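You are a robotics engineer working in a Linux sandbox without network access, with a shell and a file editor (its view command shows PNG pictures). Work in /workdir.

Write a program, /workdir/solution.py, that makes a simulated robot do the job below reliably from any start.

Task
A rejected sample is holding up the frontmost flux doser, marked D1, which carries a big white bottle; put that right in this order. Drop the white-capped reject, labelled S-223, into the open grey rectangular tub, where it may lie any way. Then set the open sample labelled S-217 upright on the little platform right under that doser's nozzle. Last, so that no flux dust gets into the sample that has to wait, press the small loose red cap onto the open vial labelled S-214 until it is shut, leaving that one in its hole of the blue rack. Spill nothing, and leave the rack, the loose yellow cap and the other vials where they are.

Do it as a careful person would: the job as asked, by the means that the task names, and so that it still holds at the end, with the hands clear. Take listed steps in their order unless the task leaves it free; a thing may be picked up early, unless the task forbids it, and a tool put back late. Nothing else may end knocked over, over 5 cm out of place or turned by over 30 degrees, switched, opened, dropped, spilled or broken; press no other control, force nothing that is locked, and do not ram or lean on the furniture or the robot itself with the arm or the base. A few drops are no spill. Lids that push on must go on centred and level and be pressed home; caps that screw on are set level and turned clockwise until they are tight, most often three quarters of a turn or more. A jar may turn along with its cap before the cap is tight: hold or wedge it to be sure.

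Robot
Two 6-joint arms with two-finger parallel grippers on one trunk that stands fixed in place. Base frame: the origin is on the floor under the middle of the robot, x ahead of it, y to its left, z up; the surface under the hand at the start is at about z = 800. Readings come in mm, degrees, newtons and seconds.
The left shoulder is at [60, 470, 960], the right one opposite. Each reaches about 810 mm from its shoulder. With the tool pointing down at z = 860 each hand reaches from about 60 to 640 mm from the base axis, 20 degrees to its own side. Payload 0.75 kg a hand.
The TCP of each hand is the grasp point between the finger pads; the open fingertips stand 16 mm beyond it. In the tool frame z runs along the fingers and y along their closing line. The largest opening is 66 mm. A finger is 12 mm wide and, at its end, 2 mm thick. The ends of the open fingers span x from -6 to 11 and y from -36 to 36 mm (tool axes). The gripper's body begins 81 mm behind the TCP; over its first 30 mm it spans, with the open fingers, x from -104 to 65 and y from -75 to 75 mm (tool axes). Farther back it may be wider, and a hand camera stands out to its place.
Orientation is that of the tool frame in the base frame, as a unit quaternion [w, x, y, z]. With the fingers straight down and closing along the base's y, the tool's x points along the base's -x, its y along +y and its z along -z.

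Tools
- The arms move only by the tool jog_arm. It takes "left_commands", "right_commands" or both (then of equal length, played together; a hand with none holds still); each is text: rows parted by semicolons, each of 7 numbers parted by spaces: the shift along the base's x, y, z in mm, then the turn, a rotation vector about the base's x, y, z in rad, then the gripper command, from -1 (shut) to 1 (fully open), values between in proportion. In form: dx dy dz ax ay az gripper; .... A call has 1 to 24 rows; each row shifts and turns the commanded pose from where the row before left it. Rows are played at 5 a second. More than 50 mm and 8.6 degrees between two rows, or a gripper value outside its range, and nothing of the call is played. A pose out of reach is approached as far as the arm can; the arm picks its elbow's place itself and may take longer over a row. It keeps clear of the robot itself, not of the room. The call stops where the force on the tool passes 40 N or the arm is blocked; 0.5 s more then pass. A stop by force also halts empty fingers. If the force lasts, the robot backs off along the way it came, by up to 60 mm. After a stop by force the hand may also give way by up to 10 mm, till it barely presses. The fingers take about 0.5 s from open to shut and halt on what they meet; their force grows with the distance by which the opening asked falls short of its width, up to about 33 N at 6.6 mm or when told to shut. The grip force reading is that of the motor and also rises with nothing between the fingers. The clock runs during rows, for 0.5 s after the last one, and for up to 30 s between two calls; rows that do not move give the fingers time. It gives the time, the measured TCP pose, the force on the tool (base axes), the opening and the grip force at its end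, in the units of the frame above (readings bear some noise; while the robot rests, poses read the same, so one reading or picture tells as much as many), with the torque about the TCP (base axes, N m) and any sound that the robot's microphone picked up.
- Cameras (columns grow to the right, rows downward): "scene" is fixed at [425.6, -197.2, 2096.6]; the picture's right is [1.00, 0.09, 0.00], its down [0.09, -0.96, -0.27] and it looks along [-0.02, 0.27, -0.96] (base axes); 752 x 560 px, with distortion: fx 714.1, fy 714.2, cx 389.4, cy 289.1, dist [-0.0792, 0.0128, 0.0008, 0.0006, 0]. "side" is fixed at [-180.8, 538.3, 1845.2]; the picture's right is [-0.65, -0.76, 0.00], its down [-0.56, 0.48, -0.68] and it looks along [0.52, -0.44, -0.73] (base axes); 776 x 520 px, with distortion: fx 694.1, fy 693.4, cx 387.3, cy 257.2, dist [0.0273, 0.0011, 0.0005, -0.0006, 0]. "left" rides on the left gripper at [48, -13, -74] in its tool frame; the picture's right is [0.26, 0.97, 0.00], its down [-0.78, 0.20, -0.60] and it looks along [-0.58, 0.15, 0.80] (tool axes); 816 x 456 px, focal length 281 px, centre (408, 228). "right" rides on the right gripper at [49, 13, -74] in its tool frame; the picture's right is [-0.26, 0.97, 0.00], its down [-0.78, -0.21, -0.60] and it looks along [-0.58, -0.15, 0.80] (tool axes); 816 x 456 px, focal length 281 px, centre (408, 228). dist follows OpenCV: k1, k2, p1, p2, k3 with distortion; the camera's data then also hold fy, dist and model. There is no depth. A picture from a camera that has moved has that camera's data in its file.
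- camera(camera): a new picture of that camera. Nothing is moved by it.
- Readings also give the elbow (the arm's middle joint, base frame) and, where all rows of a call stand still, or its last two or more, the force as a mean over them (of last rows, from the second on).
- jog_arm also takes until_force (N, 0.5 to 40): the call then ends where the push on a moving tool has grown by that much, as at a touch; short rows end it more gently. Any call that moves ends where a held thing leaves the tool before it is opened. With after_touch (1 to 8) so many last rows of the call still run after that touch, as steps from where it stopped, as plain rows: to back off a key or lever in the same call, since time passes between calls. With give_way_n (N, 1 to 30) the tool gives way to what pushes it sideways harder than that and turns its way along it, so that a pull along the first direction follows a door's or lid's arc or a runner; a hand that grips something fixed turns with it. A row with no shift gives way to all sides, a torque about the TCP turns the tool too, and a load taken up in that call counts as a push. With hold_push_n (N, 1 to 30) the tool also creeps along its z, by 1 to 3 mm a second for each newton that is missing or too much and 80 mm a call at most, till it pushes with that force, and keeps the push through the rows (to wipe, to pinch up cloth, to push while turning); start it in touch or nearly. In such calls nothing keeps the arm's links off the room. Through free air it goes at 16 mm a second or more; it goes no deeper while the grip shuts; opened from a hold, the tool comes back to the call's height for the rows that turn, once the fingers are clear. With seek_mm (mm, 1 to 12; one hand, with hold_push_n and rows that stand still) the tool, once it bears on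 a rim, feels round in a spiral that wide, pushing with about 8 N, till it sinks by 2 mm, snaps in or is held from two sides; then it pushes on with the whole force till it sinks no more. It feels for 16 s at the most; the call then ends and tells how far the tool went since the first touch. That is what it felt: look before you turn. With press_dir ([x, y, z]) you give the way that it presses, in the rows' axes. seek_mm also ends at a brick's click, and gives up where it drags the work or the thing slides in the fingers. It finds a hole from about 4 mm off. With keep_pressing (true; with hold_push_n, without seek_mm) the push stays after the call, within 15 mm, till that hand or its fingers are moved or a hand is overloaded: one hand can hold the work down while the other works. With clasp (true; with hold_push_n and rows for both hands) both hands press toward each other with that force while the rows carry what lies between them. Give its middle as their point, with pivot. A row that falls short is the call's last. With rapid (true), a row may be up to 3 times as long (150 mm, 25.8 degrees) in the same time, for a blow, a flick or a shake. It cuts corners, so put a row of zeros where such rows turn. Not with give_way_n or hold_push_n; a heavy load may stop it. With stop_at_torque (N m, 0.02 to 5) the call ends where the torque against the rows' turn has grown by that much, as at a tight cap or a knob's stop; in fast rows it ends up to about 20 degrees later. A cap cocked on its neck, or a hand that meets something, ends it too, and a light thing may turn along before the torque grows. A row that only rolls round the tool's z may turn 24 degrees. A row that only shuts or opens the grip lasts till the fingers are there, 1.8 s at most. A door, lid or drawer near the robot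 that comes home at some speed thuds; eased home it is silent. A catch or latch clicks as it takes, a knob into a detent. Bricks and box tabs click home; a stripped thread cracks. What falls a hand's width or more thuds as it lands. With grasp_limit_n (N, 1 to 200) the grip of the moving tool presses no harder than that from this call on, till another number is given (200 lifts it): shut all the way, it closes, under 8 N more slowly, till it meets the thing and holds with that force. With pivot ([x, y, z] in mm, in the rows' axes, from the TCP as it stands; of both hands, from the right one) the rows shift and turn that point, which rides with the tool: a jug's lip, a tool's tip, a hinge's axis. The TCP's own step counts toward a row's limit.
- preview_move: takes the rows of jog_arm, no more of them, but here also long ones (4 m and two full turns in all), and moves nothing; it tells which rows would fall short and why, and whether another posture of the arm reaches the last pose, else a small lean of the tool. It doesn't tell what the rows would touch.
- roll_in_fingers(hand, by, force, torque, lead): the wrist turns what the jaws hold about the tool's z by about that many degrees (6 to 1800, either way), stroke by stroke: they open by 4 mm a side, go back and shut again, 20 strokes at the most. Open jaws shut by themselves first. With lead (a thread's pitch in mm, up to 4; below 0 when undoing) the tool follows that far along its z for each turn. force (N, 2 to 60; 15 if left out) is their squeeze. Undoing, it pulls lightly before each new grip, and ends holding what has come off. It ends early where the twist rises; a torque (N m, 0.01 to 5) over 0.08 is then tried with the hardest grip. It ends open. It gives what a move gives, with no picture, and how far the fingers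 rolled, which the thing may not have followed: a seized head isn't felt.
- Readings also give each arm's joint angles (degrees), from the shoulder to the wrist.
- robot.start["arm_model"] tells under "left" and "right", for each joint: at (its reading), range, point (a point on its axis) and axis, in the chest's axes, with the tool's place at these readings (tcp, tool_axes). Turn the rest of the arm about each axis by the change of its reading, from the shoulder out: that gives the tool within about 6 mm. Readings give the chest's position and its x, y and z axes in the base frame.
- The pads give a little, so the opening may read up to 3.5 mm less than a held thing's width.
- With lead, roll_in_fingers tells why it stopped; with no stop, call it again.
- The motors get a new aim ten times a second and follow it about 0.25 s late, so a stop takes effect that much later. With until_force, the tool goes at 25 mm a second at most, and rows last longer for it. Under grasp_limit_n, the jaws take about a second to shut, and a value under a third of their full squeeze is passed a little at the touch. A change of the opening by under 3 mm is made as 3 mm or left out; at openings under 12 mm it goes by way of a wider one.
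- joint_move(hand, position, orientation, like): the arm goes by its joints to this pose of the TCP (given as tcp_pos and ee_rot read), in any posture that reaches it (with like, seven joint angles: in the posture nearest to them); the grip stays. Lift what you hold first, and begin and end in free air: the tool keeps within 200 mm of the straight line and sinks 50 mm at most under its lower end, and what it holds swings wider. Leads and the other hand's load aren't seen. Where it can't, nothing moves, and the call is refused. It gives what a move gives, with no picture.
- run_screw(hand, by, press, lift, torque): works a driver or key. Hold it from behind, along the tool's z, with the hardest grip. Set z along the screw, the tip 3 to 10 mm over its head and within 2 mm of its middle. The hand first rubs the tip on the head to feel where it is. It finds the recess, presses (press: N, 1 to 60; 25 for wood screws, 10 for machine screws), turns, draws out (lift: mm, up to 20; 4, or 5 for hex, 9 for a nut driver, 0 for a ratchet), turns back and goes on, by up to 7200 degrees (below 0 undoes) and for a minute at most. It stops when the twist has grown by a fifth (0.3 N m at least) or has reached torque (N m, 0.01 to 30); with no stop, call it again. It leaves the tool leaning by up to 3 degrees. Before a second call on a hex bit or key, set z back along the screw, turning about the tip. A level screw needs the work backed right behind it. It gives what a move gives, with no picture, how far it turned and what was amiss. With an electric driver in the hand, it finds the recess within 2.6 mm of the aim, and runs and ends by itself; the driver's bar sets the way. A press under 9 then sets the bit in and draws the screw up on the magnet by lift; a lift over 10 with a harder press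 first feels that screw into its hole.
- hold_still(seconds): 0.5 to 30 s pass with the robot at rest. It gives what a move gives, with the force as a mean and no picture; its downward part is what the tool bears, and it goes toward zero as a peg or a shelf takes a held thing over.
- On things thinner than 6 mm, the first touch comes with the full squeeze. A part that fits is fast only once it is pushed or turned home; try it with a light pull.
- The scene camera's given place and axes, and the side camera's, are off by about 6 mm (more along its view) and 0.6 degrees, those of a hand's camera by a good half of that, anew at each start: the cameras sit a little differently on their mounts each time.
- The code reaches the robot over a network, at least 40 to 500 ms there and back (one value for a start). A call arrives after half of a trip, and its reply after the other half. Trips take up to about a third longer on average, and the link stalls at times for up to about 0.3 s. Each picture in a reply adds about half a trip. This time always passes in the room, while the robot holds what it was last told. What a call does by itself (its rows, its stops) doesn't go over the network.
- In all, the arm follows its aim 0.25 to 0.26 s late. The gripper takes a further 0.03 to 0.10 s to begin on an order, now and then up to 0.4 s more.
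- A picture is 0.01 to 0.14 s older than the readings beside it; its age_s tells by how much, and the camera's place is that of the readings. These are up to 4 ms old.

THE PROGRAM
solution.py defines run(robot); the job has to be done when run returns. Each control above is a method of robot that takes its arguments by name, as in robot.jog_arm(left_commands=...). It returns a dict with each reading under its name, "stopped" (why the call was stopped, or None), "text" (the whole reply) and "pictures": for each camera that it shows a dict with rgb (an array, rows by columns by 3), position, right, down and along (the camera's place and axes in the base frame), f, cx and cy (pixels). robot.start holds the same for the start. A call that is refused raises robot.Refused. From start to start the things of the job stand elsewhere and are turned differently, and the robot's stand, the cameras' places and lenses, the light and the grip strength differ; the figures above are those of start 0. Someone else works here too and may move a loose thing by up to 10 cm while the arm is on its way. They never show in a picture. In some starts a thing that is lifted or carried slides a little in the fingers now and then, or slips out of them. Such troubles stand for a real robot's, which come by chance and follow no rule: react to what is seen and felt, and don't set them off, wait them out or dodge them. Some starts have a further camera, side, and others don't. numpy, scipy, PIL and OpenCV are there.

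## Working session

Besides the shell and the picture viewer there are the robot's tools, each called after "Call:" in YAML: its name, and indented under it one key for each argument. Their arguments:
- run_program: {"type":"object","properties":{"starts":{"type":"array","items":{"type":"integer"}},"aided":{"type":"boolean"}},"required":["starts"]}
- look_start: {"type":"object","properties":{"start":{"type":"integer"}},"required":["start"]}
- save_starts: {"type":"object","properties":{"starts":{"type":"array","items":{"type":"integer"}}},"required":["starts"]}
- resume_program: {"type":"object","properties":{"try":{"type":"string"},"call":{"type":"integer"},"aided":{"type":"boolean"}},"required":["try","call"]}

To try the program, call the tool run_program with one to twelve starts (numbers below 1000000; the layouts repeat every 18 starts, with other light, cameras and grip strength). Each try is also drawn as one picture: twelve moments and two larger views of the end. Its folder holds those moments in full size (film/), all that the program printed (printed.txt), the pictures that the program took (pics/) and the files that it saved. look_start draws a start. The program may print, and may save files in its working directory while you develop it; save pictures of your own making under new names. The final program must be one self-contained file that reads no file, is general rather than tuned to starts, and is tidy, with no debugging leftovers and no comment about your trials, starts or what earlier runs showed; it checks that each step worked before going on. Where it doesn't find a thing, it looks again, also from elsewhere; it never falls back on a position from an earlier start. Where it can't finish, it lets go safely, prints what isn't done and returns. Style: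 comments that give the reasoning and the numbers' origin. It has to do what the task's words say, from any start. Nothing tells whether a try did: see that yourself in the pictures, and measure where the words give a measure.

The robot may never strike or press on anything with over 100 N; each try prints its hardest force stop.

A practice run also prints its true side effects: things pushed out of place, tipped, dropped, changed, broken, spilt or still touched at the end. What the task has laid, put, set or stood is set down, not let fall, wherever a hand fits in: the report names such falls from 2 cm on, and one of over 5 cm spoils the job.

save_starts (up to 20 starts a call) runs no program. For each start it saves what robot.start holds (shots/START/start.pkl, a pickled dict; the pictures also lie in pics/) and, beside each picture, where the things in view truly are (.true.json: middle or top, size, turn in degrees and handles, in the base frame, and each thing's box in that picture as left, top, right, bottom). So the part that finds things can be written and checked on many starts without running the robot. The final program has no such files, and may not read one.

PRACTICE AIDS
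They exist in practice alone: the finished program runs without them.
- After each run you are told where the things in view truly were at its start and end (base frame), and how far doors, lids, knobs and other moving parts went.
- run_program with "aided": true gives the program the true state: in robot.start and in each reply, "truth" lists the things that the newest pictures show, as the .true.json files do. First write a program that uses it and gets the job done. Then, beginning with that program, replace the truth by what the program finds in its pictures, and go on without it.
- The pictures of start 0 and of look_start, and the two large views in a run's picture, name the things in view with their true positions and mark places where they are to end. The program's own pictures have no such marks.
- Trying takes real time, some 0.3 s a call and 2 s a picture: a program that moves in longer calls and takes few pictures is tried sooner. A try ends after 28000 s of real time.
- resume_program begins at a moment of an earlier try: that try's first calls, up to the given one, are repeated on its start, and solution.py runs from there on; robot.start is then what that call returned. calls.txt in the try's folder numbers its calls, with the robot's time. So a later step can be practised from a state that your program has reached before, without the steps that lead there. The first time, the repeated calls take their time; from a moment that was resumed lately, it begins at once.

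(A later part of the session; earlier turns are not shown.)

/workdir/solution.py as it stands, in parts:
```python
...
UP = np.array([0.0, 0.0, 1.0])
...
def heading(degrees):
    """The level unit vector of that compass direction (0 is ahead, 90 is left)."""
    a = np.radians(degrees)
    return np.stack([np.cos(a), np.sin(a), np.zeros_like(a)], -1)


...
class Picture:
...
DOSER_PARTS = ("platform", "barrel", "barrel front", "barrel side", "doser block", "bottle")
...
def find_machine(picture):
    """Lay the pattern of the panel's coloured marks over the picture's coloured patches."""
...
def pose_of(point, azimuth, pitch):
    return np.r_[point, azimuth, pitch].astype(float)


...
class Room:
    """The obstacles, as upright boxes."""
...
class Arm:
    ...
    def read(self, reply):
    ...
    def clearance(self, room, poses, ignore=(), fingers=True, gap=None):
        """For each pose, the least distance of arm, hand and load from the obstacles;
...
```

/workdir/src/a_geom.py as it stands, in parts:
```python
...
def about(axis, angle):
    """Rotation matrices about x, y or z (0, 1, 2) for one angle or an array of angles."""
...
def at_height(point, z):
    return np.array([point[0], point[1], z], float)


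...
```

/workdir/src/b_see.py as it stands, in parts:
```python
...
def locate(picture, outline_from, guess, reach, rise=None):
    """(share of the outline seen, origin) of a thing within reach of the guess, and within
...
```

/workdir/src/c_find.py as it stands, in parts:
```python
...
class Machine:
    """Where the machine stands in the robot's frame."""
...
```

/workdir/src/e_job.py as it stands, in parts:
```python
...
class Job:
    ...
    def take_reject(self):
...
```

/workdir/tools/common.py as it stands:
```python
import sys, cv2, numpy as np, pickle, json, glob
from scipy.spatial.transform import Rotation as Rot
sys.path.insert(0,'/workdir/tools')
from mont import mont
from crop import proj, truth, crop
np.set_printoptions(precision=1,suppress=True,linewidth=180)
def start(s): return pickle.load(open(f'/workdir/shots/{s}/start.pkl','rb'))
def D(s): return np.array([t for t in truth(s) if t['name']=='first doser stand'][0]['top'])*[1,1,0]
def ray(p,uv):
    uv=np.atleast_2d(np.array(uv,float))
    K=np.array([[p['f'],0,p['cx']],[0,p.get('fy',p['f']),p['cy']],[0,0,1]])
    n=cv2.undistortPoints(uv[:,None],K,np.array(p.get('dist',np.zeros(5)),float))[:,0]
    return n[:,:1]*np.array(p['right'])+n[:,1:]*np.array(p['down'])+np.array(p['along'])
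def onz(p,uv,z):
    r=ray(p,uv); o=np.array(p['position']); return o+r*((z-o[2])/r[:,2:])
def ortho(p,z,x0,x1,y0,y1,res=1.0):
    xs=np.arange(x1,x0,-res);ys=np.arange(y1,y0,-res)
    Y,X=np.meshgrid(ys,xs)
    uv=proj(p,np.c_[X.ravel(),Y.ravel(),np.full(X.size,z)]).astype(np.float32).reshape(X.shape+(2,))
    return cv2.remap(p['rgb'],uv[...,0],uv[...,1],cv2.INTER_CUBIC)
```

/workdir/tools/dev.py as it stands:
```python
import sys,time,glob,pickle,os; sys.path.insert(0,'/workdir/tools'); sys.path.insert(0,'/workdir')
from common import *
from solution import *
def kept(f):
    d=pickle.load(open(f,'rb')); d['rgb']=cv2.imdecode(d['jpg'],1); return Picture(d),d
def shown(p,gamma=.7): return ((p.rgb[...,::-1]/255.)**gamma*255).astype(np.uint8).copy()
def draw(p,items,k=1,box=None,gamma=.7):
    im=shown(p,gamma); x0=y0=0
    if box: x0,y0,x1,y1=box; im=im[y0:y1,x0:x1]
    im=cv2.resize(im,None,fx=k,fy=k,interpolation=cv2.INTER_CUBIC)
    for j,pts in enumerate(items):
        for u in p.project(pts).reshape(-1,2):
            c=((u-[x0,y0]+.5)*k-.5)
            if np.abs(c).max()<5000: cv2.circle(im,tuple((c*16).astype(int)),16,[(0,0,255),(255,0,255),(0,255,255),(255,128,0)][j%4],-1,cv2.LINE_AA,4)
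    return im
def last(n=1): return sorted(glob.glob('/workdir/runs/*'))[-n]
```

```bash
cd /workdir; grep -h -E "low |sight the tub" runs/018*/notes.txt | cut -c1-220; echo; for r in runs/01[78]*; do grep -m1 -A1 "gauge" $r/notes.txt | cut -c1-150 | tr '\n' ' '; echo; done; cat > /tmp/c.py <<'E'
exec(open('/workdir/tools/dev.py').read())
st=start(0)
class R: start=st
m=find_machine(Picture(st['pictures']['scene'])); room=Room(m)
import solution
solution.note=lambda *a:None
arm=Arm(R,'left')
others=[n for n in room.boxes if n not in ('barrel','barrel front','barrel side','doser block','bottle')]
for pitch in (10,15,20,25,28,30,33,36):
    print(pitch,[round(float(arm.clearance(room,pose_of(m.origin+UP*z-heading(20)*4,20,pitch)[None],others+['bench'],fingers=False)[0]),1) for z in (1043,1055,1064,1070,1075)], round(float(arm.clearance(room,pose_of(m.origin+UP*1043-heading(20)*4,20,pitch)[None],DOSER_PARTS,fingers=False)[0]),1))
E
python3 /tmp/c.py
```

```text
  4     follow left [ 230.  520. 1150.    0.   90.] err [ 0.  -1.9  4. ] F [ 7.8  3.3 10.5] gap 66.00
  6     follow right [ 230. -520. 1150.    0.   90.] err [0.7 0.  3.8] F [10.7 -0.9  8.1] gap 66.00
 16     follow left [ 578.4  367.1 1055.    25.    25. ] err [-1.  -2.9  0. ] F [-14.    5.4  -1.2] gap 66.00
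 20     follow left [ 647.   399.9 1035.    24.2   25. ] err [-0.4 -0.1 -0.1] F [-16.9   5.8  -2.3] gap 66.00
 23     follow left [ 692.6  420.4 1035.    24.2   25. ] err [-1.1  0.1 -2. ] F [-18.6   4.   -1.4] gap 66.00
 33     follow left [ 694.   419.5 1053.7   24.3   25.2] err [-1.2  4.5  0.6] F [ 0.   0.1 -8.6] gap 28.90
 37     follow left [ 648.4  399.  1053.7   24.3   25.2] err [-0.1  4.8  2.5] F [20.1 -6.7 -1.2] gap 28.90
 42     follow left [ 329.2  112.1 1007.   -13.6   90. ] err [ 3.2 -1.5  2.3] F [-11.7  15.8  -6.8] gap 28.20
 42   sight the tub 0.75 [ 6.8  1.5 -3. ]
 46     follow left [349.2 194.7 987.  -13.6  45. ] err [ 1.  -0.4  0.7] F [  8.2 -12.5  -0.3] gap 28.20
 49     follow left [349.2 194.7 942.  -13.6  38. ] err [0.1 2.1 2. ] F [ 2.3 -1.1  5.5] gap 28.20
 49   low 0.39 [-3.4 -8.5  1.3] ('rejected sample vial', [370.0, 199.0, 939.0], 15) ('reject tub', [363.0, 189.0, 856.0], 0)
 55     follow left [349.2 194.7 987.  -13.6  45. ] err [-2.   1.6 -2.5] F [ 1.4 -1.  -9.8] gap 66.00
 60     follow left [ 230.  520. 1150.    0.   90.] err [-0.2  3.1  1.8] F [ -7.1  -3.9 -11.8] gap 66.00
 69     follow left [395.1 307.4 930.9 -10.   50. ] err [-2.6 -0.2 -2.3] F [ 0.3 -1.8  6.2] gap 56.00
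 73     follow left [452.1 297.3 903.  -10.   45. ] err [-2.2  1.2 -3.3] F [-10.3   4.8   4.7] gap 56.00
 76     follow left [452.1 297.3 848.  -10.   45. ] err [-0.5  4.  -2. ] F [2.9 0.8 5.7] gap 56.00
 87     follow left [452.1 297.3 878.  -10.   45. ] err [-0.4  0.6  1. ] F [-1.1 -0.8 -7.2] gap 28.90
 93     follow left [375.2 346.4 873.  -85.   45. ] err [ 1.2  5.9 -2. ] F [-11.9  -2.    1.7] gap 28.70
 96     follow left [375.2 346.4 842.  -85.   45. ] err [4.7 5.1 4.8] F [ 2.5  4.2 17.8] gap 28.60
103     follow left [375.2 346.4 903.  -85.   45. ] err [ 1.5  4.9 -0.2] F [ -1.9  -0.6 -10.1] gap 55.60
110     follow left [ 230.  520. 1150.    0.   90.] err [-1.4  1.9  4.1] F [ -7.3  -1.1 -11. ] gap 55.60
118     follow left [355.4 404.4 930.9 -60.   50. ] err [0.4 3.6 0.5] F [-9.8 -2.5 -1.5] gap 55.60
122     follow left [382.3 357.7 903.  -60.   25. ] err [-2.7 -0.1 -2.1] F [0.5 1.2 5.7] gap 55.60
125     follow left [382.3 357.7 848.  -60.   25. ] err [ 0.9  1.5 -0.1] F [-8.7 -1.1  8. ] gap 55.60
135     follow left [382.3 357.7 878.  -60.   25. ] err [ 2.8  4.5 -2.4] F [ 9.  -1.1 -9.1] gap 29.20
144     follow left [ 629.   391.8 1064.2   24.2   24.6] err [ 2.4  1.6 -0.9] F [-14.1   6.9  -0.9] gap 29.00
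149     follow left [ 651.8  402.  1064.2   24.2   24.6] err [ 0.7  0.9 -1.8] F [-17.2   7.2  -3.5] gap 29.00
154     follow left [ 692.8  420.5 1064.2   24.2   24.6] err [-0.7  4.4  0.2] F [-20.4   5.3  -2.7] gap 29.00
164     follow left [ 692.8  420.5 1039.2   24.2   24.6] err [1.2 1.5 6.9] F [ 2.2 -2.8  6.7] gap 29.00
173     follow left [ 642.6  397.9 1047.2   24.2   24.6] err [ 3.  -1.4  2. ] F [18.8 -6.4 -1.4] gap 50.10
180     follow left [ 230.  520. 1150.    0.   90.] err [3.6 0.3 2.2] F [9.4 0.  8.4] gap 50.10
189     follow right [542.5 -69.2 967.4  44.2  65. ] err [-1.5 -0.3 -0.6] F [-21.6 -18.6  -6.7] gap 66.00
196     follow right [333.9  34.6 886.4  60.   65. ] err [-1.8 -1.4 -2.6] F [3.8 3.9 5.6] gap 56.00
200     follow right [333.9  34.6 838.4  60.   65. ] err [-1.1 -1.2 -0.6] F [3.4 4.6 6. ] gap 56.00
202     follow right [333.9  34.6 823.4  60.   65. ] err [-1.9  0.1 -0.2] F [ -6.7 -11.2   4.4] gap 56.00
208     follow right [333.9  34.6 814.4  60.   65. ] err [2.  2.2 4.7] F [-2.7 -6.7  7.8] gap 56.00
215     follow right [333.9  34.6 838.4  60.   65. ] err [1.3 1.8 5.7] F [ 0.1 -3.4 -9.4] gap 35.40
220     follow right [544.7 -67.  930.6  44.2  63.6] err [-1.5  1.2 -2.2] F [-23.3 -17.6  -4.9] gap 35.40
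223     follow right [544.7 -67.  910.6  44.2  63.6] err [-0.4  0.9  0.2] F [-18.4 -13.9  -0.2] gap 35.40
226     follow right [545.3 -66.3 890.   44.2  63.6] err [-2.1 -1.7 -3.2] F [4.1 2.8 6.7] gap 35.40
244     follow right [545.3 -66.3 882.   44.2  63.6] err [-0.7  2.9  3.9] F [6.6 5.7 9.4] gap 35.40
249     follow right [545.3 -66.3 911.   44.2  63.6] err [-0.3  0.3  3.5] F [-1.7 -0.2 -9.2] gap 44.30
254     follow right [543.4 -67.3 893.7  44.2  63.6] err [-1.1  0.4 -0.1] F [2.3 2.4 6.9] gap 0.00
257     follow right [543.4 -67.3 885.7  44.2  63.6] err [ 0.  -0.7  3.2] F [-6.5 -4.7  6.8] gap 0.00
263     follow right [544.6 -67.1 912.6  44.2  63.6] err [ 0.4 -0.7  0.4] F [-0.2  0.7 -8.8] gap 0.00
267     follow right [544.7 -67.  930.6  44.2  63.6] err [-0.7 -1.1 -1.3] F [-1.2 -1.2 -9.4] gap 49.70
273     follow right [ 230. -520. 1150.    0.   90.] err [ 0.9 -2.1  5.5] F [  1.5   1.3 -10.1] gap 49.70
  4     follow left [ 230.  520. 1150.    0.   90.] err [-0.3 -1.1  3.8] F [ 7.5  3.9 11.3] gap 65.90
  6     follow right [ 230. -520. 1150.    0.   90.] err [-0.3  0.1  3. ] F [ 8.2 -1.2  7.8] gap 65.90
 14     follow left [ 638.4  409.1 1055.    25.    25. ] err [-1.1  4.   0.6] F [-14.5   4.7  -1.4] gap 65.90
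 18     follow left [ 707.   441.8 1035.    24.3   25. ] err [-2.4 -2.7 -3.6] F [-19.9   1.7  -0.5] gap 65.90
 21     follow left [ 752.6  462.4 1035.    24.3   25. ] err [-1.1  0.5 -2.6] F [-24.6   2.7  -3.6] gap 65.90
 31     follow left [ 752.6  462.9 1053.9   24.9   24.9] err [-0.5  0.2  4.6] F [-11.1   3.1 -12.3] gap 29.20
 36     follow left [ 707.   442.3 1053.9   24.9   24.9] err [1.5 3.3 3.8] F [23.2 -3.7  0. ] gap 29.20
 41     follow left [ 463.3  277.8 1007.    31.6   90. ] err [2.1 1.2 1.1] F [12.1 -5.   2. ] gap 28.90
 41   sight the tub 0.69 [ 7.6 -5.5  1. ]
 45     follow left [418.8 350.3 987.   31.6  45. ] err [-1.6  1.  -1.6] F [11.7 -9.4  0.3] gap 28.90
 48     follow left [418.8 350.3 942.   31.6  38. ] err [-2.6  0.1 -1.7] F [ 3.2 -2.1  5.9] gap 28.90
 48   low 0.52 [-2.4  5.4  2.6] ('rejected sample vial', [426.0, 347.0, 930.0], 15) ('reject tub', [424.0, 351.0, 856.0], 0)
 54     follow left [418.8 350.3 987.   31.6  45. ] err [-0.8 -3.4  1.3] F [-1.5  1.4 -9.5] gap 65.90
 59     follow left [ 230.  520. 1150.    0.   90.] err [1.1 2.7 2.2] F [ -6.3  -3.9 -11.9] gap 65.90
 67     follow left [423.2 207.3 930.9  90.   50. ] err [ 2.7  0.1 -4.5] F [-2.6  2.6  2.4] gap 55.90
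 71     follow left [423.2 261.2 903.   90.   25. ] err [4.4 5.3 1.6] F [ 2.2 -1.8  3.1] gap 55.90
 75     follow left [423.2 261.2 848.   90.   25. ] err [-0.2  1.   0.2] F [-12.8  13.4   6.2] gap 55.90
 81     follow left [423.2 261.2 878.   90.   25. ] err [-0.3  0.8 -7.7] F [ 9.7 -8.7 -8.8] gap 30.00
 87     follow left [ 689.7  434.  1064.2   24.3   25.3] err [-2.8 -0.1 -1.5] F [-20.3   3.7  -2.6] gap 29.20
 91     follow left [ 712.5  444.3 1064.2   24.3   25.3] err [-0.1  0.4 -1.5] F [-21.2   2.6  -3.3] gap 29.20
 96     follow left [ 753.5  462.8 1064.2   24.3   25.3] err [-0.5  2.9 -1.1] F [-26.5   4.1  -5.4] gap 29.20
110     follow left [ 753.5  462.8 1039.2   24.3   25.3] err [ 1.   1.6 14. ] F [19.8 -4.5 14.8] gap 28.90
119     follow left [ 703.3  440.2 1047.2   24.3   25.3] err [-2.8 -4.1 10.6] F [22.2 -3.7 -0.9] gap 50.00
126     follow left [ 230.  520. 1150.    0.   90.] err [ 2.5 -2.4 -0.3] F [9.2 0.3 8.3] gap 50.00
133     follow right [460.6 -29.5 967.4  44.3  65. ] err [-2.1 -0.3 -0.9] F [-12.4 -16.2  -3.3] gap 65.90
140     follow right [390.9  74.2 886.4  50.   65. ] err [-0.4 -1.4 -1. ] F [-11.2 -21.   -1.4] gap 55.90
143     follow right [390.9  74.2 838.4  50.   65. ] err [-2.8 -3.3 -7.9] F [2.1 3.4 4.9] gap 55.90
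146     follow right [390.9  74.2 823.4  50.   65. ] err [-1.5  0.2 -2.5] F [-11.  -19.2   2.6] gap 55.90
152     follow right [390.9  74.2 814.4  50.   65. ] err [ 1.  -0.1  6.3] F [ -6.4 -14.7   9.8] gap 55.90
159     follow right [390.9  74.2 838.4  50.   65. ] err [0.3 1.  6.8] F [ 0.1 -1.2 -7.9] gap 34.80
163     follow right [463.1 -27.  936.3  44.3  63.4] err [-2.7  1.1 -1.9] F [-13.2 -14.7  -2.2] gap 34.80
167     follow right [463.1 -27.  916.3  44.3  63.4] err [-0.9  0.2 -1.8] F [0.3 0.2 5.8] gap 34.80
170     follow right [463.6 -26.3 896.4  44.3  63.4] err [-0.3 -0.5 -0.2] F [1.6 1.6 5.6] gap 34.80
172     follow right [463.6 -26.3 888.4  44.3  63.4] err [-0.7  1.3  2. ] F [2.8 3.6 7.8] gap 34.80
178     follow right [463.6 -26.3 917.4  44.3  63.4] err [0.1 0.2 1.6] F [ 1.   1.2 -8.3] gap 43.70
183     follow right [463.6 -26.4 892.4  44.3  63.4] err [0.3 0.5 0.1] F [1.4 1.3 4.9] gap 0.00
186     follow right [463.6 -26.4 884.4  44.3  63.4] err [1.9 1.6 4. ] F [ 6.3  8.4 10.1] gap 0.00
195     follow right [462.7 -27.4 912.6  44.3  63.4] err [-0.9  0.8  2.3] F [ 0.3  0.2 -8.7] gap 0.00
200     follow right [463.1 -27.  936.3  44.3  63.4] err [-0.9  0.3 -0.6] F [ 0.8  0.5 -8.8] gap 49.60
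206     follow right [ 230. -520. 1150.    0.   90.] err [0.2 0.5 2.8] F [-1.1  1.2 -8.1] gap 49.60
  3     follow left [ 230.  520. 1150.    0.   90.] err [0.2 0.1 4.5] F [9.9 1.5 8.8] gap 66.00
  6     follow right [ 230. -520. 1150.    0.   90.] err [0.2 0.1 3.8] F [ 8.5 -1.6  7.9] gap 66.00
 20     follow left [ 586.4  168.8 1055.    25.    25. ] err [-1.1 -3.  -2. ] F [-18.1  18.6  -4.1] gap 66.00
 23     follow left [ 653.5  205.3 1035.    19.9   25. ] err [-1.2 -0.1 -0.4] F [-21.4  16.1  -3.5] gap 66.00
 26     follow left [ 700.5  222.4 1035.    19.9   25. ] err [ 0.1  0.1 -0.9] F [-28.   18.9  -5.2] gap 66.00
 36     follow left [ 702.1  223.1 1054.1   20.2   24.6] err [-0.9  0.6 -1.1] F [-28.7  19.2  -6.9] gap 28.60
 40     follow left [ 655.1  206.1 1054.1   20.2   24.6] err [-1.7  1.7  0.1] F [ 25.  -18.2   2.2] gap 28.60
 46     follow left [ 263.3  -48.4 1005.6  -91.8   80. ] err [-0.7 -0.9  3.1] F [-12.1  28.2 -10.4] gap 28.60
 46   sight the tub 0.87 [1.7 3.5 0.4]
 50     follow left [347.7 -67.6 987.  -91.8  45. ] err [ 0.7 -1.2 -1.3] F [ 2.5 -4.5  6.1] gap 28.60
 52     follow left [347.7 -67.6 942.  -91.8  38. ] err [ 0.7 -0.7 -0.4] F [ 3.2 -3.6  4.8] gap 28.60
 52   low 0.56 [ 2.1 -1.6  1.9] ('rejected sample vial', [348.0, -73.0, 931.0], 14) ('reject tub', [350.0, -71.0, 856.0], 0)
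 58     follow left [347.7 -67.6 987.  -91.8  45. ] err [-2.5 -1.4  6.3] F [ 1.2 -1.9 -8.8] gap 66.00
 65     follow left [ 230.  520. 1150.    0.   90.] err [-2.1  2.1  8.4] F [ -6.3  -4.  -12.5] gap 66.00
 74     follow left [343.6  94.1 930.9 -20.   50. ] err [-1.   1.4 -2. ] F [-5.8 12.4  1.8] gap 55.90
 78     follow left [394.2  75.7 903.  -20.   25. ] err [-3.7 -3.6  1.9] F [-3.9  5.5  5.9] gap 55.90
 82     follow left [394.2  75.7 848.  -20.   25. ] err [ 0.2 -1.3  0.1] F [-2.3  4.7  5.9] gap 55.90
 88     follow left [394.2  75.7 878.  -20.   25. ] err [ 1.6 -1.7  1.8] F [  6.3 -10.1 -10.7] gap 30.00
 93     follow left [ 635.3  198.8 1064.2   19.9   24.7] err [ 0.1  0.4 -3.7] F [-21.5  17.2  -5.7] gap 28.60
 97     follow left [ 658.8  207.3 1064.2   19.9   24.7] err [ 0.8 -1.5 -1.6] F [-23.6  15.9  -5.3] gap 28.60
101     follow left [ 701.1  222.6 1064.2   19.9   24.7] err [-0.  -0.7 -1.6] F [-29.   19.1  -6.9] gap 28.60
110     follow left [ 701.1  222.6 1039.2   19.9   24.7] err [-0.2  2.2 17.7] F [-26.3  17.7  -7.6] gap 28.60
118     follow left [ 649.4  203.9 1047.2   19.9   24.7] err [-0.3 -0.5 -9.2] F [ 17.9 -11.8  -1. ] gap 49.70
136     follow left [ 230.  520. 1150.    0.   90.] err [-0.4 -1.7  6.1] F [ 1.  -0.6  6. ] gap 49.70
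143     follow right [ 540.2 -269.   967.4   44.9   65. ] err [-1.6 -1.   0.2] F [-15.4  -6.   -1.6] gap 66.00
151     follow right [ 348.7 -168.3  886.4   90.    65. ] err [-2.3 -1.4  0.2] F [2.6 0.5 7.3] gap 55.90
154     follow right [ 348.7 -168.3  838.4   90.    65. ] err [-1.8 -0.7 -1. ] F [2.7 2.4 6.3] gap 55.90
157     follow right [ 348.7 -168.3  823.4   90.    65. ] err [-1.3 -0.1  0.4] F [-0.1  0.8  5.2] gap 55.90
167     follow right [ 348.7 -168.3  814.4   90.    65. ] err [1.7 0.6 4.7] F [ 3.3 -0.7 14.6] gap 56.40
174     follow right [ 348.7 -168.3  838.4   90.    65. ] err [-1.3  1.5  1.1] F [ 9.3  6.2 -8.3] gap 35.30
179     follow right [ 539.9 -269.3  931.2   44.9   64.3] err [-1.2  1.5 -1.9] F [-12.9  -3.3   0.9] gap 35.30
182     follow right [ 539.9 -269.3  911.2   44.9   64.3] err [ 1.  -0.1 -0.9] F [1.9 0.4 5.9] gap 35.30
186     follow right [ 539.  -270.   892.5   44.9   64.3] err [0.6 1.  0. ] F [ 1.  -0.2  4.7] gap 35.30
196     follow right [ 539.  -270.   884.5   44.9   64.3] err [ 0.1 -0.6  1.3] F [2.  1.2 6.2] gap 35.30
201     follow right [ 539.  -270.   913.5   44.9   64.3] err [1.2 0.7 2.2] F [-0.5 -0.3 -8.1] gap 44.20
207     follow right [ 541.7 -267.5  893.9   44.9   64.3] err [-1.   0.   0.6] F [ 0.8 -0.1  5.2] gap 0.00
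209     follow right [ 541.7 -267.5  885.9   44.9   64.3] err [1.5 0.8 3.4] F [3.7 0.6 8.6] gap 0.00
218     follow right [ 542.5 -266.7  912.6   44.9   64.3] err [-0.1 -0.3  0.6] F [ 0.   0.3 -8.5] gap 0.00
222     follow right [ 539.9 -269.3  931.2   44.9   64.3] err [-0.4  0.3  1.2] F [ 0.4  0.8 -9.9] gap 49.90
227     follow right [ 230. -520. 1150.    0.   90.] err [ 0.9 -2.   2.9] F [ 2.3  0.4 -7.8] gap 49.90
  3     follow left [ 230.  520. 1150.    0.   90.] err [ 0.4 -0.7  3.1] F [10.8  1.8  9.7] gap 65.90
  5     follow right [ 230. -520. 1150.    0.   90.] err [ 1.3 -0.5  3.6] F [10.2 -1.5 10.7] gap 65.90
 17     follow left [ 585.4  206.2 1055.    25.    25. ] err [-1.  -1.5 -0.2] F [-17.2  14.5  -2.5] gap 65.90
 20     follow left [ 653.4  240.4 1035.    22.6   25. ] err [-0.7  0.4  0.2] F [-19.4  12.8  -2.9] gap 65.90
 23     follow left [ 699.5  259.6 1035.    22.6   25. ] err [-0.1 -0.6 -1.2] F [-19.   10.2  -2.1] gap 65.90
 32     follow left [ 699.2  260.3 1053.8   22.2   24.9] err [-0.6 -2.   5. ] F [ -4.4   4.5 -11.2] gap 28.60
 36     follow left [ 653.   241.1 1053.8   22.2   24.9] err [-0.2  1.6 -1.3] F [ 23.3 -15.7   1.6] gap 28.50
 41     follow left [346.6 -65.  994.3 -75.8  60. ] err [-1.5 -2.7  2.2] F [-12.1  21.   -6.2] gap 28.50
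 41   sight the tub 0.62 [ 4.1  2.7 -0.4]
 44     follow left [440.6 -90.2 987.  -75.8  45. ] err [ 1.4 -0.   0.1] F [-17.6  20.2  -2.7] gap 28.50
 47     follow left [440.6 -90.2 942.  -75.8  38. ] err [-1.4 -1.4 -3.7] F [ 0.7 -2.   4.7] gap 28.50
 47   low 0.51 [-1.9 -0.7 -0.5] ('rejected sample vial', [446.0, -86.0, 931.0], 13) ('reject tub', [444.0, -81.0, 856.0], 0)
 53     follow left [440.6 -90.2 987.  -75.8  45. ] err [-1.1 -0.7  4.2] F [-18.8  22.9  -5.5] gap 65.90
 61     follow left [ 230.  520. 1150.    0.   90.] err [-2.9  0.9  6.8] F [ -7.3  -3.6 -13.1] gap 65.90
 70     follow left [293.4 137.3 930.9 -10.   50. ] err [ 0.1 -0.5 -1.5] F [-2.7 13.6  1.1] gap 56.00
 74     follow left [346.4 127.9 903.  -10.   25. ] err [-1.5 -0.5  1.9] F [ 1.  -3.3  6.5] gap 56.00
 78     follow left [346.4 127.9 848.  -10.   25. ] err [ 0.  -0.1  0.6] F [-4.7 11.1  6.9] gap 56.00
 83     follow left [346.4 127.9 878.  -10.   25. ] err [ 0.7 -1.2  0.4] F [  3.7 -11.  -11.4] gap 29.40
< truncated lines 147-214 >
...r [ 0.3 -0.8  4.4] F [ 1.6 -0.2 -9.6] gap 29.00
 33     follow left [ 644.1  296.5 1053.4   24.8   24.9] err [-1.2  0.5  0.8] F [ 18.9 -10.3  -1.3] gap 28.40
 38     follow left [ 314.4   52.4 1007.   -80.    90. ] err [ 0.2 -2.1  2.5] F [-11.7  19.2  -7.6] gap 28.40
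 38   sight the tub 0.71 [ 7.  -5.2 -0.4]
 42     follow left [398.1  67.2 987.  -80.   45. ] err [ 0.7 -1.2  0.7] F [ 0.5 -1.   7. ] gap 28.40
 45     follow left [398.1  67.2 942.  -80.   38. ] err [ 0.  -0.2  0.7] F [ 0.2 -0.2  5.4] gap 28.10
 45   low 0.55 [ 2.7  1.8 -1.6] ('rejected sample vial', [410.0, 62.0, 940.0], 13) ('reject tub', [413.0, 68.0, 856.0], 0)
 50     follow left [398.1  67.2 987.  -80.   45. ] err [-0.2 -0.5  1.9] F [ 1.6 -1.7 -8.7] gap 66.00
 55     follow left [ 230.  520. 1150.    0.   90.] err [-1.9  3.   5.8] F [ -6.8  -3.  -11.2] gap 66.00
 62     follow left [249.7 175.4 930.9   5.   50. ] err [-0.8 -0.4  1.8] F [-0.1 11.9  0. ] gap 56.10
 66     follow left [303.4 180.1 903.    5.   25. ] err [-1.2 -3.6  1.1] F [ 0.2 -1.5  5. ] gap 56.10
 68     follow left [303.4 180.1 848.    5.   25. ] err [-0.3 -0.2  1.3] F [-3.7  8.6  6.3] gap 56.10
 74     follow left [303.4 180.1 878.    5.   25. ] err [ 0.1 -1.8 -1. ] F [  1.8 -11.8 -10.6] gap 29.70
 78     follow left [ 625.2  288.2 1065.3   25.1   24.3] err [ 1.4  2.8 -1.7] F [-16.4   9.9  -2.7] gap 29.70
 81     follow left [ 647.9  298.9 1065.3   25.1   24.3] err [ 1.1  1.4 -1.4] F [-17.7  11.8  -3. ] gap 29.70
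 86     follow left [ 688.6  318.  1065.3   25.1   24.3] err [ 0.8 -1.8  0.6] F [-20.8   8.5  -3.2] gap 29.00
105     follow left [ 688.6  318.  1040.3   25.1   24.3] err [ 0.5  1.1 16.1] F [11.5 -5.3 15. ] gap 28.70
112     follow left [ 638.8  294.6 1048.3   25.1   24.3] err [-2.3  0.1  1.6] F [ 20.7 -10.3  -1.5] gap 49.80
119     follow left [ 230.  520. 1150.    0.   90.] err [-1.5  0.7  6.5] F [ -6.3  -3.5 -11.3] gap 49.80
125     follow right [ 414.9 -175.8  967.4   45.1   65. ] err [-1.7 -0.3  2.8] F [-12.5  -9.7  -5. ] gap 66.00
131     follow right [333.8 -72.3 886.4  20.   65. ] err [-0.2  0.6  0.1] F [ -6.4 -16.1   0.5] gap 56.10
133     follow right [333.8 -72.3 838.4  20.   65. ] err [-2.2 -5.  -2.8] F [1.3 3.4 6.7] gap 56.10
136     follow right [333.8 -72.3 823.4  20.   65. ] err [-0.5 -0.3 -0.6] F [ -7.4 -13.3   4.7] gap 56.10
138     follow right [333.8 -72.3 814.4  20.   65. ] err [-2.2  0.1  4.1] F [-0.4 -2.4 14.6] gap 55.40
144     follow right [333.8 -72.3 838.4  20.   65. ] err [-1.6  3.5  6.3] F [ -0.3  -0.4 -10.7] gap 35.00
148     follow right [ 413.3 -177.4  931.4   45.1   64. ] err [-1.2  1.4  1.1] F [-13.2  -9.5  -1.9] gap 35.00
150     follow right [ 413.3 -177.4  911.4   45.1   64. ] err [-1.9 -0.4 -1.9] F [-0.3  1.4  6.3] gap 35.30
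153     follow right [ 412.  -176.8  892.1   45.1   64. ] err [-0.9 -0.5 -0.3] F [1.3 1.8 6.8] gap 35.30
170     follow right [ 412.  -176.8  884.1   45.1   64. ] err [-0.3  0.6  0.4] F [3.  2.3 7.1] gap 35.00
175     follow right [ 412.  -176.8  913.1   45.1   64. ] err [0.8 0.9 3.6] F [-1.   0.8 -9.8] gap 43.90
180     follow right [ 416.7 -173.6  893.2   45.1   64. ] err [-0.5  0.4  0.4] F [2.4 1.2 7.1] gap 0.00
182     follow right [ 416.7 -173.6  885.2   45.1   64. ] err [1.4 0.7 3.3] F [1.7 3.  9.7] gap 0.00
189     follow right [ 417.1 -173.6  912.6   45.1   64. ] err [0.8 0.4 2.3] F [-0.8 -2.  -9.8] gap 0.00
193     follow right [ 413.3 -177.4  931.4   45.1   64. ] err [1.3 1.2 1.9] F [10.9 10.  -5.1] gap 50.20
198     follow right [ 230. -520. 1150.    0.   90.] err [ 0.3 -0.1  2.6] F [ -5.9   3.1 -12.9] gap 50.20
  3     follow left [ 230.  520. 1150.    0.   90.] err [-0.7  0.2  1.7] F [8.6 0.  6.4] gap 66.10
  5     follow right [ 230. -520. 1150.    0.   90.] err [2.4 0.8 6.6] F [ 9.4 -1.2  8.4] gap 66.10
 15     follow left [ 604.4  261.8 1055.    25.    25. ] err [-0.9 -1.9 -0.5] F [-13.9  11.3  -2.2] gap 66.10
 18     follow left [ 673.3  293.9 1035.    25.    25. ] err [-1.  -2.  -1.4] F [-16.7   7.5  -1.1] gap 66.10
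 21     follow left [ 718.6  315.1 1035.    25.    25. ] err [-0.5 -0.5 -0.1] F [-19.3   7.5  -1.5] gap 66.10
 29     follow left [ 719.   314.4 1054.5   24.8   24.7] err [-0.6 -0.4  4.1] F [15.7 -6.9 -3.8] gap 29.00
 33     follow left [ 673.7  293.3 1054.5   24.8   24.7] err [-0.6  0.7 -0.5] F [18.3 -8.9 -0.5] gap 29.00
 39     follow left [ 234.4  -10.5 1007.   -31.8   90. ] err [-1.3 -2.1  1.7] F [-7.1 20.8 -7.6] gap 29.00
 39   sight the tub 0.64 [ 4.1  5.9 -0.8]
 42     follow left [279.2  61.8 987.  -31.8  45. ] err [ 0.6 -2.2  2. ] F [  4.1 -14.6   0.3] gap 29.00
 45     follow left [279.2  61.8 942.  -31.8  38. ] err [-1.2 -1.9  1.2] F [ 2.5 -0.3  4.9] gap 29.00
 45   low 0.46 [1.1 4.6 4. ] ('rejected sample vial', [266.0, 57.0, 931.0], 14) ('reject tub', [267.0, 64.0, 856.0], 0)
 50     follow left [279.2  61.8 987.  -31.8  45. ] err [ 0.5 -0.   2.1] F [-0.9 -1.2 -9.3] gap 65.80
 55     follow left [ 230.  520. 1150.    0.   90.] err [ 0.3 -1.4  7.3] F [ -5.2  -3.4 -11. ] gap 65.80
 64     follow left [384.9 191.3 930.9   0.   50. ] err [-0.4  2.6 -1.4] F [-6.   9.1  2.1] gap 56.00
 68     follow left [438.7 191.3 903.    0.   25. ] err [-1.8  0.3 -1.3] F [-0.1  0.4  6.1] gap 56.00
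 71     follow left [438.7 191.3 848.    0.   25. ] err [-0.8  0.3  0. ] F [-5.8  6.4  6.6] gap 56.00
 77     follow left [438.7 191.3 878.    0.   25. ] err [-0.   2.6 -1. ] F [  4.6  -7.6 -10.5] gap 29.00
 82     follow left [ 654.4  285.1 1064.    25.    24.7] err [ 1.9 -0.2 -3.1] F [-16.6  10.8  -3.8] gap 29.00
 85     follow left [ 677.1  295.7 1064.    25.    24.7] err [ 1.6 -0.8 -1.7] F [-8.8  3.   0.1] gap 29.00
 89     follow left [ 717.9  314.7 1064.    25.    24.7] err [ 0.2 -0.1 -1.2] F [-21.2   8.9  -4.7] gap 29.00
101     follow left [ 717.9  314.7 1039.    25.    24.7] err [ 1.2 -0.1  3.4] F [ 9.8 -5.5  9. ] gap 29.00
108     follow left [ 668.   291.5 1047.    25.    24.7] err [-0.   2.5  0.1] F [19.7 -9.8 -0.7] gap 50.00
115     follow left [ 230.  520. 1150.    0.   90.] err [-1.  -0.1  5.7] F [-4.4 -3.  -9.4] gap 50.00
122     follow right [ 483.2 -177.7  967.4   45.    65. ] err [-0.4  1.6  0.9] F [-13.   -8.3  -3.6] gap 66.10
130     follow right [361.9 -74.6 886.4  20.   65. ] err [ 0.4 -0.6  1.2] F [ -6.  -13.6   0.3] gap 56.00
132     follow right [361.9 -74.6 838.4  20.   65. ] err [-4.4 -5.6 -6. ] F [0.8 4.3 4.7] gap 56.00
135     follow right [361.9 -74.6 823.4  20.   65. ] err [-1.4 -0.1  1.3] F [ -6.  -11.6   3.6] gap 56.00
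141     follow right [361.9 -74.6 814.4  20.   65. ] err [-1.7 -2.2  5. ] F [-2.8 -1.1 17. ] gap 54.90
147     follow right [361.9 -74.6 838.4  20.   65. ] err [3.2 2.2 7.9] F [-0.6 -1.7 -8.4] gap 35.30
151     follow right [ 482.4 -178.5  931.6   45.    63.3] err [ 0.6 -0.5  0.4] F [-14.5  -8.2  -2.7] gap 35.30
154     follow right [ 482.4 -178.5  911.6   45.    63.3] err [-2.1 -2.5 -3.2] F [3.4 2.1 5.9] gap 35.30
157     follow right [ 482.4 -178.2  891.2   45.    63.3] err [-0.3 -0.5 -0.9] F [3.6 2.  6.2] gap 35.30
159     follow right [ 482.4 -178.2  883.2   45.    63.3] err [0.7 0.9 2.7] F [4.2 1.9 8.3] gap 35.30
164     follow right [ 482.4 -178.2  912.2   45.    63.3] err [1.3 2.2 4.5] F [-0.5 -2.  -9.1] gap 44.40
169     follow right [ 484.9 -175.   893.1   45.    63.3] err [-0.4 -0.3  0.3] F [2.6 0.6 6.2] gap 0.00
171     follow right [ 484.9 -175.   885.1   45.    63.3] err [0.8 1.5 3.5] F [ 4.6 -0.5  9.7] gap 0.00
178     follow right [ 485.3 -175.6  912.6   45.    63.3] err [ 0.8 -0.4  2.4] F [-0.2 -1.1 -8.6] gap 0.00
182     follow right [ 482.4 -178.5  931.6   45.    63.3] err [-0.1  1.9  2.4] F [ 0.8  0.4 -9.1] gap 49.70
187     follow right [ 230. -520. 1150.    0.   90.] err [ 0.  -1.4  3. ] F [ -3.2   0.7 -10.2] gap 49.70
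  3     follow left [ 230.  520. 1150.    0.   90.] err [-0.6 -0.2  3. ] F [ 9.1 -0.3  9.2] gap 65.90
  5     follow right [ 230. -520. 1150.    0.   90.] err [ 0.  -0.9  4.2] F [ 9.6 -1.4  8.3] gap 65.90
 14     follow left [ 632.6  309.2 1055.    25.    25. ] err [-0.8 -0.1 -1.9] F [-16.6  10.1  -2.4] gap 65.90
 16     follow left [ 701.3  341.6 1035.    24.6   25. ] err [-1.3 -0.7 -0.8] F [-21.    7.8  -2.1] gap 65.90
 19     follow left [ 746.8  362.4 1035.    24.6   25. ] err [-0.   0.  -2.1] F [-27.8   9.7  -3.8] gap 65.90
 28     follow left [ 747.4  361.8 1055.3   25.1   24.5] err [ 0.7  0.4 -0.9] F [-29.   11.3  -5.8] gap 28.90
 32     follow left [ 701.9  341.  1055.3   25.1   24.5] err [-0.4  0.6  2.5] F [25.  -9.9  1.6] gap 28.90
 37     follow left [ 353.7   -8.6 1005.6  -20.1   80. ] err [ 0.3 -0.2  1.3] F [-14.5  25.3  -9.6] gap 28.90
 37   sight the tub 0.75 [ 4.1  1.5 -2. ]
 41     follow left [398.4  65.5 987.  -20.1  45. ] err [0.2 0.2 1.2] F [ 10.  -15.8  -1.1] gap 28.90
 43     follow left [398.4  65.5 942.  -20.1  38. ] err [-0.5  0.6 -1.2] F [ 1.1 -2.   6.3] gap 28.90
 43   low 0.44 [-2.7  2.4  0.7] ('rejected sample vial', [411.0, 68.0, 932.0], 13) ('reject tub', [406.0, 71.0, 856.0], 0)
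 50     follow left [398.4  65.5 987.  -20.1  45. ] err [0.8 0.7 2. ] F [ 0.1  0.9 -9.7] gap 65.90
 55     follow left [ 230.  520. 1150.    0.   90.] err [-0.7 -1.4  4.4] F [ -6.5  -3.4 -11.4] gap 65.90
 63     follow left [370.5 218.8 930.9 -85.   50. ] err [-0.7 -1.3  1.1] F [-12.4   3.9   0. ] gap 55.90
 67     follow left [375.2 165.2 903.  -85.   25. ] err [-0.2  2.4 -1.8] F [ 2.8 -1.4  6.2] gap 55.90
 70     follow left [375.2 165.2 848.  -85.   25. ] err [ 0.4 -0.6 -1.4] F [-9.4  4.8  6.5] gap 55.90
 75     follow left [375.2 165.2 878.  -85.   25. ] err [0.8 0.8 0.1] F [ 8.3 -4.6 -8.8] gap 28.90
 84     follow left [ 683.8  333.6 1062.6   24.6   24.7] err [ 0.1 -3.6 -2.3] F [-20.    9.5  -3.5] gap 28.90
 88     follow left [ 706.5  344.  1062.6   24.6   24.7] err [ 1.3 -2.6 -0.2] F [-23.    8.3  -3.5] gap 28.90
 92     follow left [ 747.4  362.7 1062.6   24.6   24.7] err [ 0.2 -1.6 -1.5] F [-28.7  10.2  -5.8] gap 28.90
 99     follow left [ 747.4  362.7 1037.6   24.6   24.7] err [1.2 0.4 4.5] F [19.2 -7.1 11.9] gap 28.90
106     follow left [ 697.4  339.8 1045.6   24.6   24.7] err [-1.2  0.8  2.3] F [24.2 -9.2  0.7] gap 49.80
114     follow left [ 230.  520. 1150.    0.   90.] err [-0.9 -1.   6.2] F [ -6.1  -2.8 -12.3] gap 49.80
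120     follow right [ 469.7 -128.7  967.4   44.6   65. ] err [-2.7 -1.5  0.4] F [-12.5 -11.3  -2.4] gap 65.90
127     follow right [391.7 -26.5 886.4  60.   65. ] err [-2.1  0.7 -1.4] F [-11.3 -14.4   0.7] gap 56.00
130     follow right [391.7 -26.5 838.4  60.   65. ] err [-4.9 -5.8 -7.1] F [3.  3.5 5.5] gap 56.00
132     follow right [391.7 -26.5 823.4  60.   65. ] err [-0.4 -0.1 -0.7] F [-11.5 -15.5   2.2] gap 56.00
134     follow right [391.7 -26.5 814.4  60.   65. ] err [0.3 1.1 4.2] F [-11.4 -16.8   8.1] gap 56.00
141     follow right [391.7 -26.5 838.4  60.   65. ] err [-0.9  5.2  6.3] F [11.6 16.1 -6.4] gap 35.30
144     follow right [ 471.9 -126.4  932.7   44.6   65.3] err [1.4 2.1 0.7] F [-15.3 -12.5  -2.4] gap 35.30
147     follow right [ 471.9 -126.4  912.7   44.6   65.3] err [-2.  -1.1 -2. ] F [2.2 2.7 6.7] gap 35.30
150     follow right [ 472.3 -126.4  892.1   44.6   65.3] err [-0.6 -0.6 -1.1] F [-0.1  0.8  4.7] gap 35.30
159     follow right [ 472.3 -126.4  884.1   44.6   65.3] err [1.9 0.5 3.4] F [4.5 2.5 8.2] gap 35.30
165     follow right [ 472.3 -126.4  913.1   44.6   65.3] err [ 0.4 -0.   3. ] F [ 1.8  0.8 -8.7] gap 44.30
169     follow right [ 472.1 -125.7  892.6   44.6   65.3] err [ 0.6 -0.6  0.1] F [0.6 1.6 6.2] gap 0.00
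171     follow right [ 472.1 -125.7  884.6   44.6   65.3] err [1.2 0.1 3.9] F [2.9 1.9 7.8] gap 0.00
179     follow right [ 472.2 -126.2  912.6   44.6   65.3] err [-0.8  0.1  0.4] F [-1.3 -1.  -9.1] gap 0.00
183     follow right [ 471.9 -126.4  932.7   44.6   65.3] err [-0.2  0.1  0.6] F [-0.7 -1.5 -8.4] gap 49.80
188     follow right [ 230. -520. 1150.    0.   90.] err [0.8 0.6 2. ] F [ -2.4   1.6 -10.1] gap 49.80

 33   cap gauge 0.75 [ 1.4 -0.2 -0.1] (('vial cap', [420.0, -174.0, 892.0], 0), ('sample vial', [423.0, -172.0, 835.0], 0), ('small vial rack', [444.0  35     follow right [ 424.8 -174.5  890.5   44.6   63.9] err [-0.3  0.1 -0.8] F [1.7 1.  6.8] gap 35.60 
 41   cap gauge 0.75 [ 2.7  0.4 -1.1] (('vial cap', [477.0, -124.0, 892.0], 2), ('sample vial', [480.0, -122.0, 835.0], 0), ('small vial rack', [501.0  44     follow right [ 498.8 -115.3  891.5   45.3   63.8] err [-1.  -0.8 -0.6] F [1.6 2.1 6.4] gap 35.70 
 48   cap gauge 0.93 [1.4 0.1 1.4] (('vial cap', [435.0, -121.0, 898.0], 4), ('sample vial', [435.0, -122.0, 835.0], 0), ('small vial rack', [456.0, -  51     follow right [ 431.9 -121.9  891.3   45.2   64.2] err [0.3 1.  0.3] F [ 0.2 -0.9  5.8] gap 35.90 
 36   cap gauge 0.85 [ 2.8 -0.8 -0.7] (('vial cap', [414.0, -173.0, 896.0], 0), ('sample vial', [419.0, -172.0, 835.0], 0), ('small vial rack', [440.0  39     follow right [ 420.9 -165.4  890.3   44.2   63.7] err [-0.7 -0.6  0.2] F [-1.7 -2.5  4.8] gap 35.60 
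 48   cap gauge 0.96 [-0.9 -1.4  2.1] (('vial cap', [556.0, -274.0, 894.0], 1), ('sample vial', [557.0, -272.0, 835.0], 0), ('small vial rack', [578.0  51     follow right [ 539.1 -252.9  889.9   45.3   63.8] err [ 0.7 -0.4  0.4] F [ 2.2 -0.6  6.2] gap 35.80 
 48   cap gauge 0.85 [ 0.8 -0.2  0.6] (('vial cap', [432.0, -273.0, 896.0], 1), ('sample vial', [431.0, -272.0, 835.0], 0), ('small vial rack', [452.0  52     follow right [ 427.7 -282.8  892.9   44.9   65. ] err [-1.2  2.6  1.5] F [1.6 1.4 8.1] gap 34.70 
 33   gauge 0.94 top [0.8 0.5 0.4] foot [ 2.3 -0.2 -3. ] lean 3.31 foot z 1014.94  33 ('rejected sample vial', [705.0, 423.0, 1047.0], 1) 
 31   gauge 0.88 top [-0.1 -0.3  0.3] foot [ 1.5  0.4 -3.5] lean 3.68 foot z 1018.98  31 ('rejected sample vial', [756.0, 471.0, 1051.0], 1) 
 36   gauge 0.97 top [ 3.5 -1.4 -0.5] foot [ 5.8 -1.  -6.2] lean 5.47 foot z 1011.70  36 ('rejected sample vial', [706.0, 221.0, 1045.0], 0) 
 32   gauge 0.94 top [ 4.1 -1.  -1.4] foot [ 6.3 -0.3 -6.7] lean 5.09 foot z 1016.93  32 ('rejected sample vial', [705.0, 268.0, 1051.0], 1) 
 30   gauge 0.94 top [ 3.  -0.1 -0.4] foot [ 5.   0.6 -5.2] lean 4.63 foot z 1017.93  30 ('rejected sample vial', [706.0, 319.0, 1051.0], 1) 
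 29   gauge 0.97 top [ 4.9 -1.2 -1.2] foot [ 7.9 -0.3 -9. ] lean 7.41 foot z 1016.18  29 ('rejected sample vial', [707.0, 318.0, 1051.0], 0) 
 29   gauge 0.86 top [ 1.4 -0.1  0.2] foot [ 2.8  0.7 -3. ] lean 3.09 foot z 1018.36  29 ('rejected sample vial', [706.0, 319.0, 1051.0], 1) 
 28   gauge 0.93 top [0.4 0.4 0.6] foot [ 1.8  0.3 -2.7] lean 3.16 foot z 1013.93  28 ('rejected sample vial', [757.0, 370.0, 1046.0], 0) 
10 [48.0, 48.0, 48.0, 48.0, 46.7] 54.1
15 [38.8, 38.8, 38.8, 38.8, 38.8] 52.9
20 [29.0, 29.0, 29.0, 29.0, 29.0] 52.8
25 [18.9, 18.9, 18.9, 18.9, 18.1] 53.8
28 [12.6, 12.6, 12.6, 12.6, 11.7] 54.7
30 [8.4, 8.4, 8.4, 8.4, 8.4] 52.9
33 [2.2, 2.2, 2.2, 2.2, 2.2] 48.7
36 [-2.8, -2.8, -2.8, -2.8, -2.8] 43.9
```

```bash
cd /workdir; cat > /tmp/c.py <<'E'
exec(open('/workdir/tools/dev.py').read())
for r in sorted(glob.glob('runs/01[68]*')):
    s=int(r.split('start')[1]); C=D(s%18); out=[]
    for f in sorted(glob.glob(r+'/k*take_reject.pkl'))[-2:]:
        p,d=kept(f)
        t=[t for t in d['truth'] if t['name']=='rejected sample vial'][0]
        m=Machine(d['tcp'],0)
        top=np.array(t['centre'])+UP*33.6
        g=at_height(d['tcp']+heading(d['pose'][3])*4,0)
        sc,c=locate(p,doser_outline,g,8)
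        sr,w=locate(p,white_cap_outline,g+top*UP,8)
        F=about(2,np.radians(d['pose'][3]))
        out.append('%.2f %.2f %s'%(sc,sr,((w-c)-(top-C))@F))
    print(s,out)
E
python3 /tmp/c.py
```

```text
60 ['0.60 0.96 [-1.  0. -0.]', '0.59 0.85 [-0.4 -0.2  0.1]']
61 ['0.66 0.92 [0.1 0.1 0.7]', '0.55 0.90 [1.2 0.1 0.9]']
62 ['0.67 1.00 [-0.8  0.   0. ]', '0.62 0.94 [0.3 0.5 0.3]']
73 ['0.61 0.97 [-1.7 -0.3 -0.5]', '0.68 0.94 [-0.2 -0.9  0.2]']
74 ['0.64 0.97 [-1.4 -0.3 -0.1]', '0.62 0.83 [0.7 0.1 1.2]']
75 ['0.65 0.97 [-1.9 -0.3 -0.2]', '0.70 0.86 [1.1 0.2 1.2]']
76 ['0.60 0.97 [-2.9 -0.6 -0.9]', '0.70 0.83 [1.4 0.3 0.7]']
77 ['0.57 0.94 [-2.1 -0.2 -0.6]', '0.62 0.93 [-0.1  0.2  0.2]']
78 ['0.66 0.97 [-1.4 -0.3 -0.1]', '0.69 0.84 [0.9 0.5 0.7]']
80 ['0.64 0.95 [-0.8 -0.1 -0.2]', '0.65 0.89 [-0.1  0.3  0.4]']
82 ['0.64 1.00 [-1.3 -0.2 -0.2]', '0.69 0.96 [-0.4  0.1  0.2]']
```

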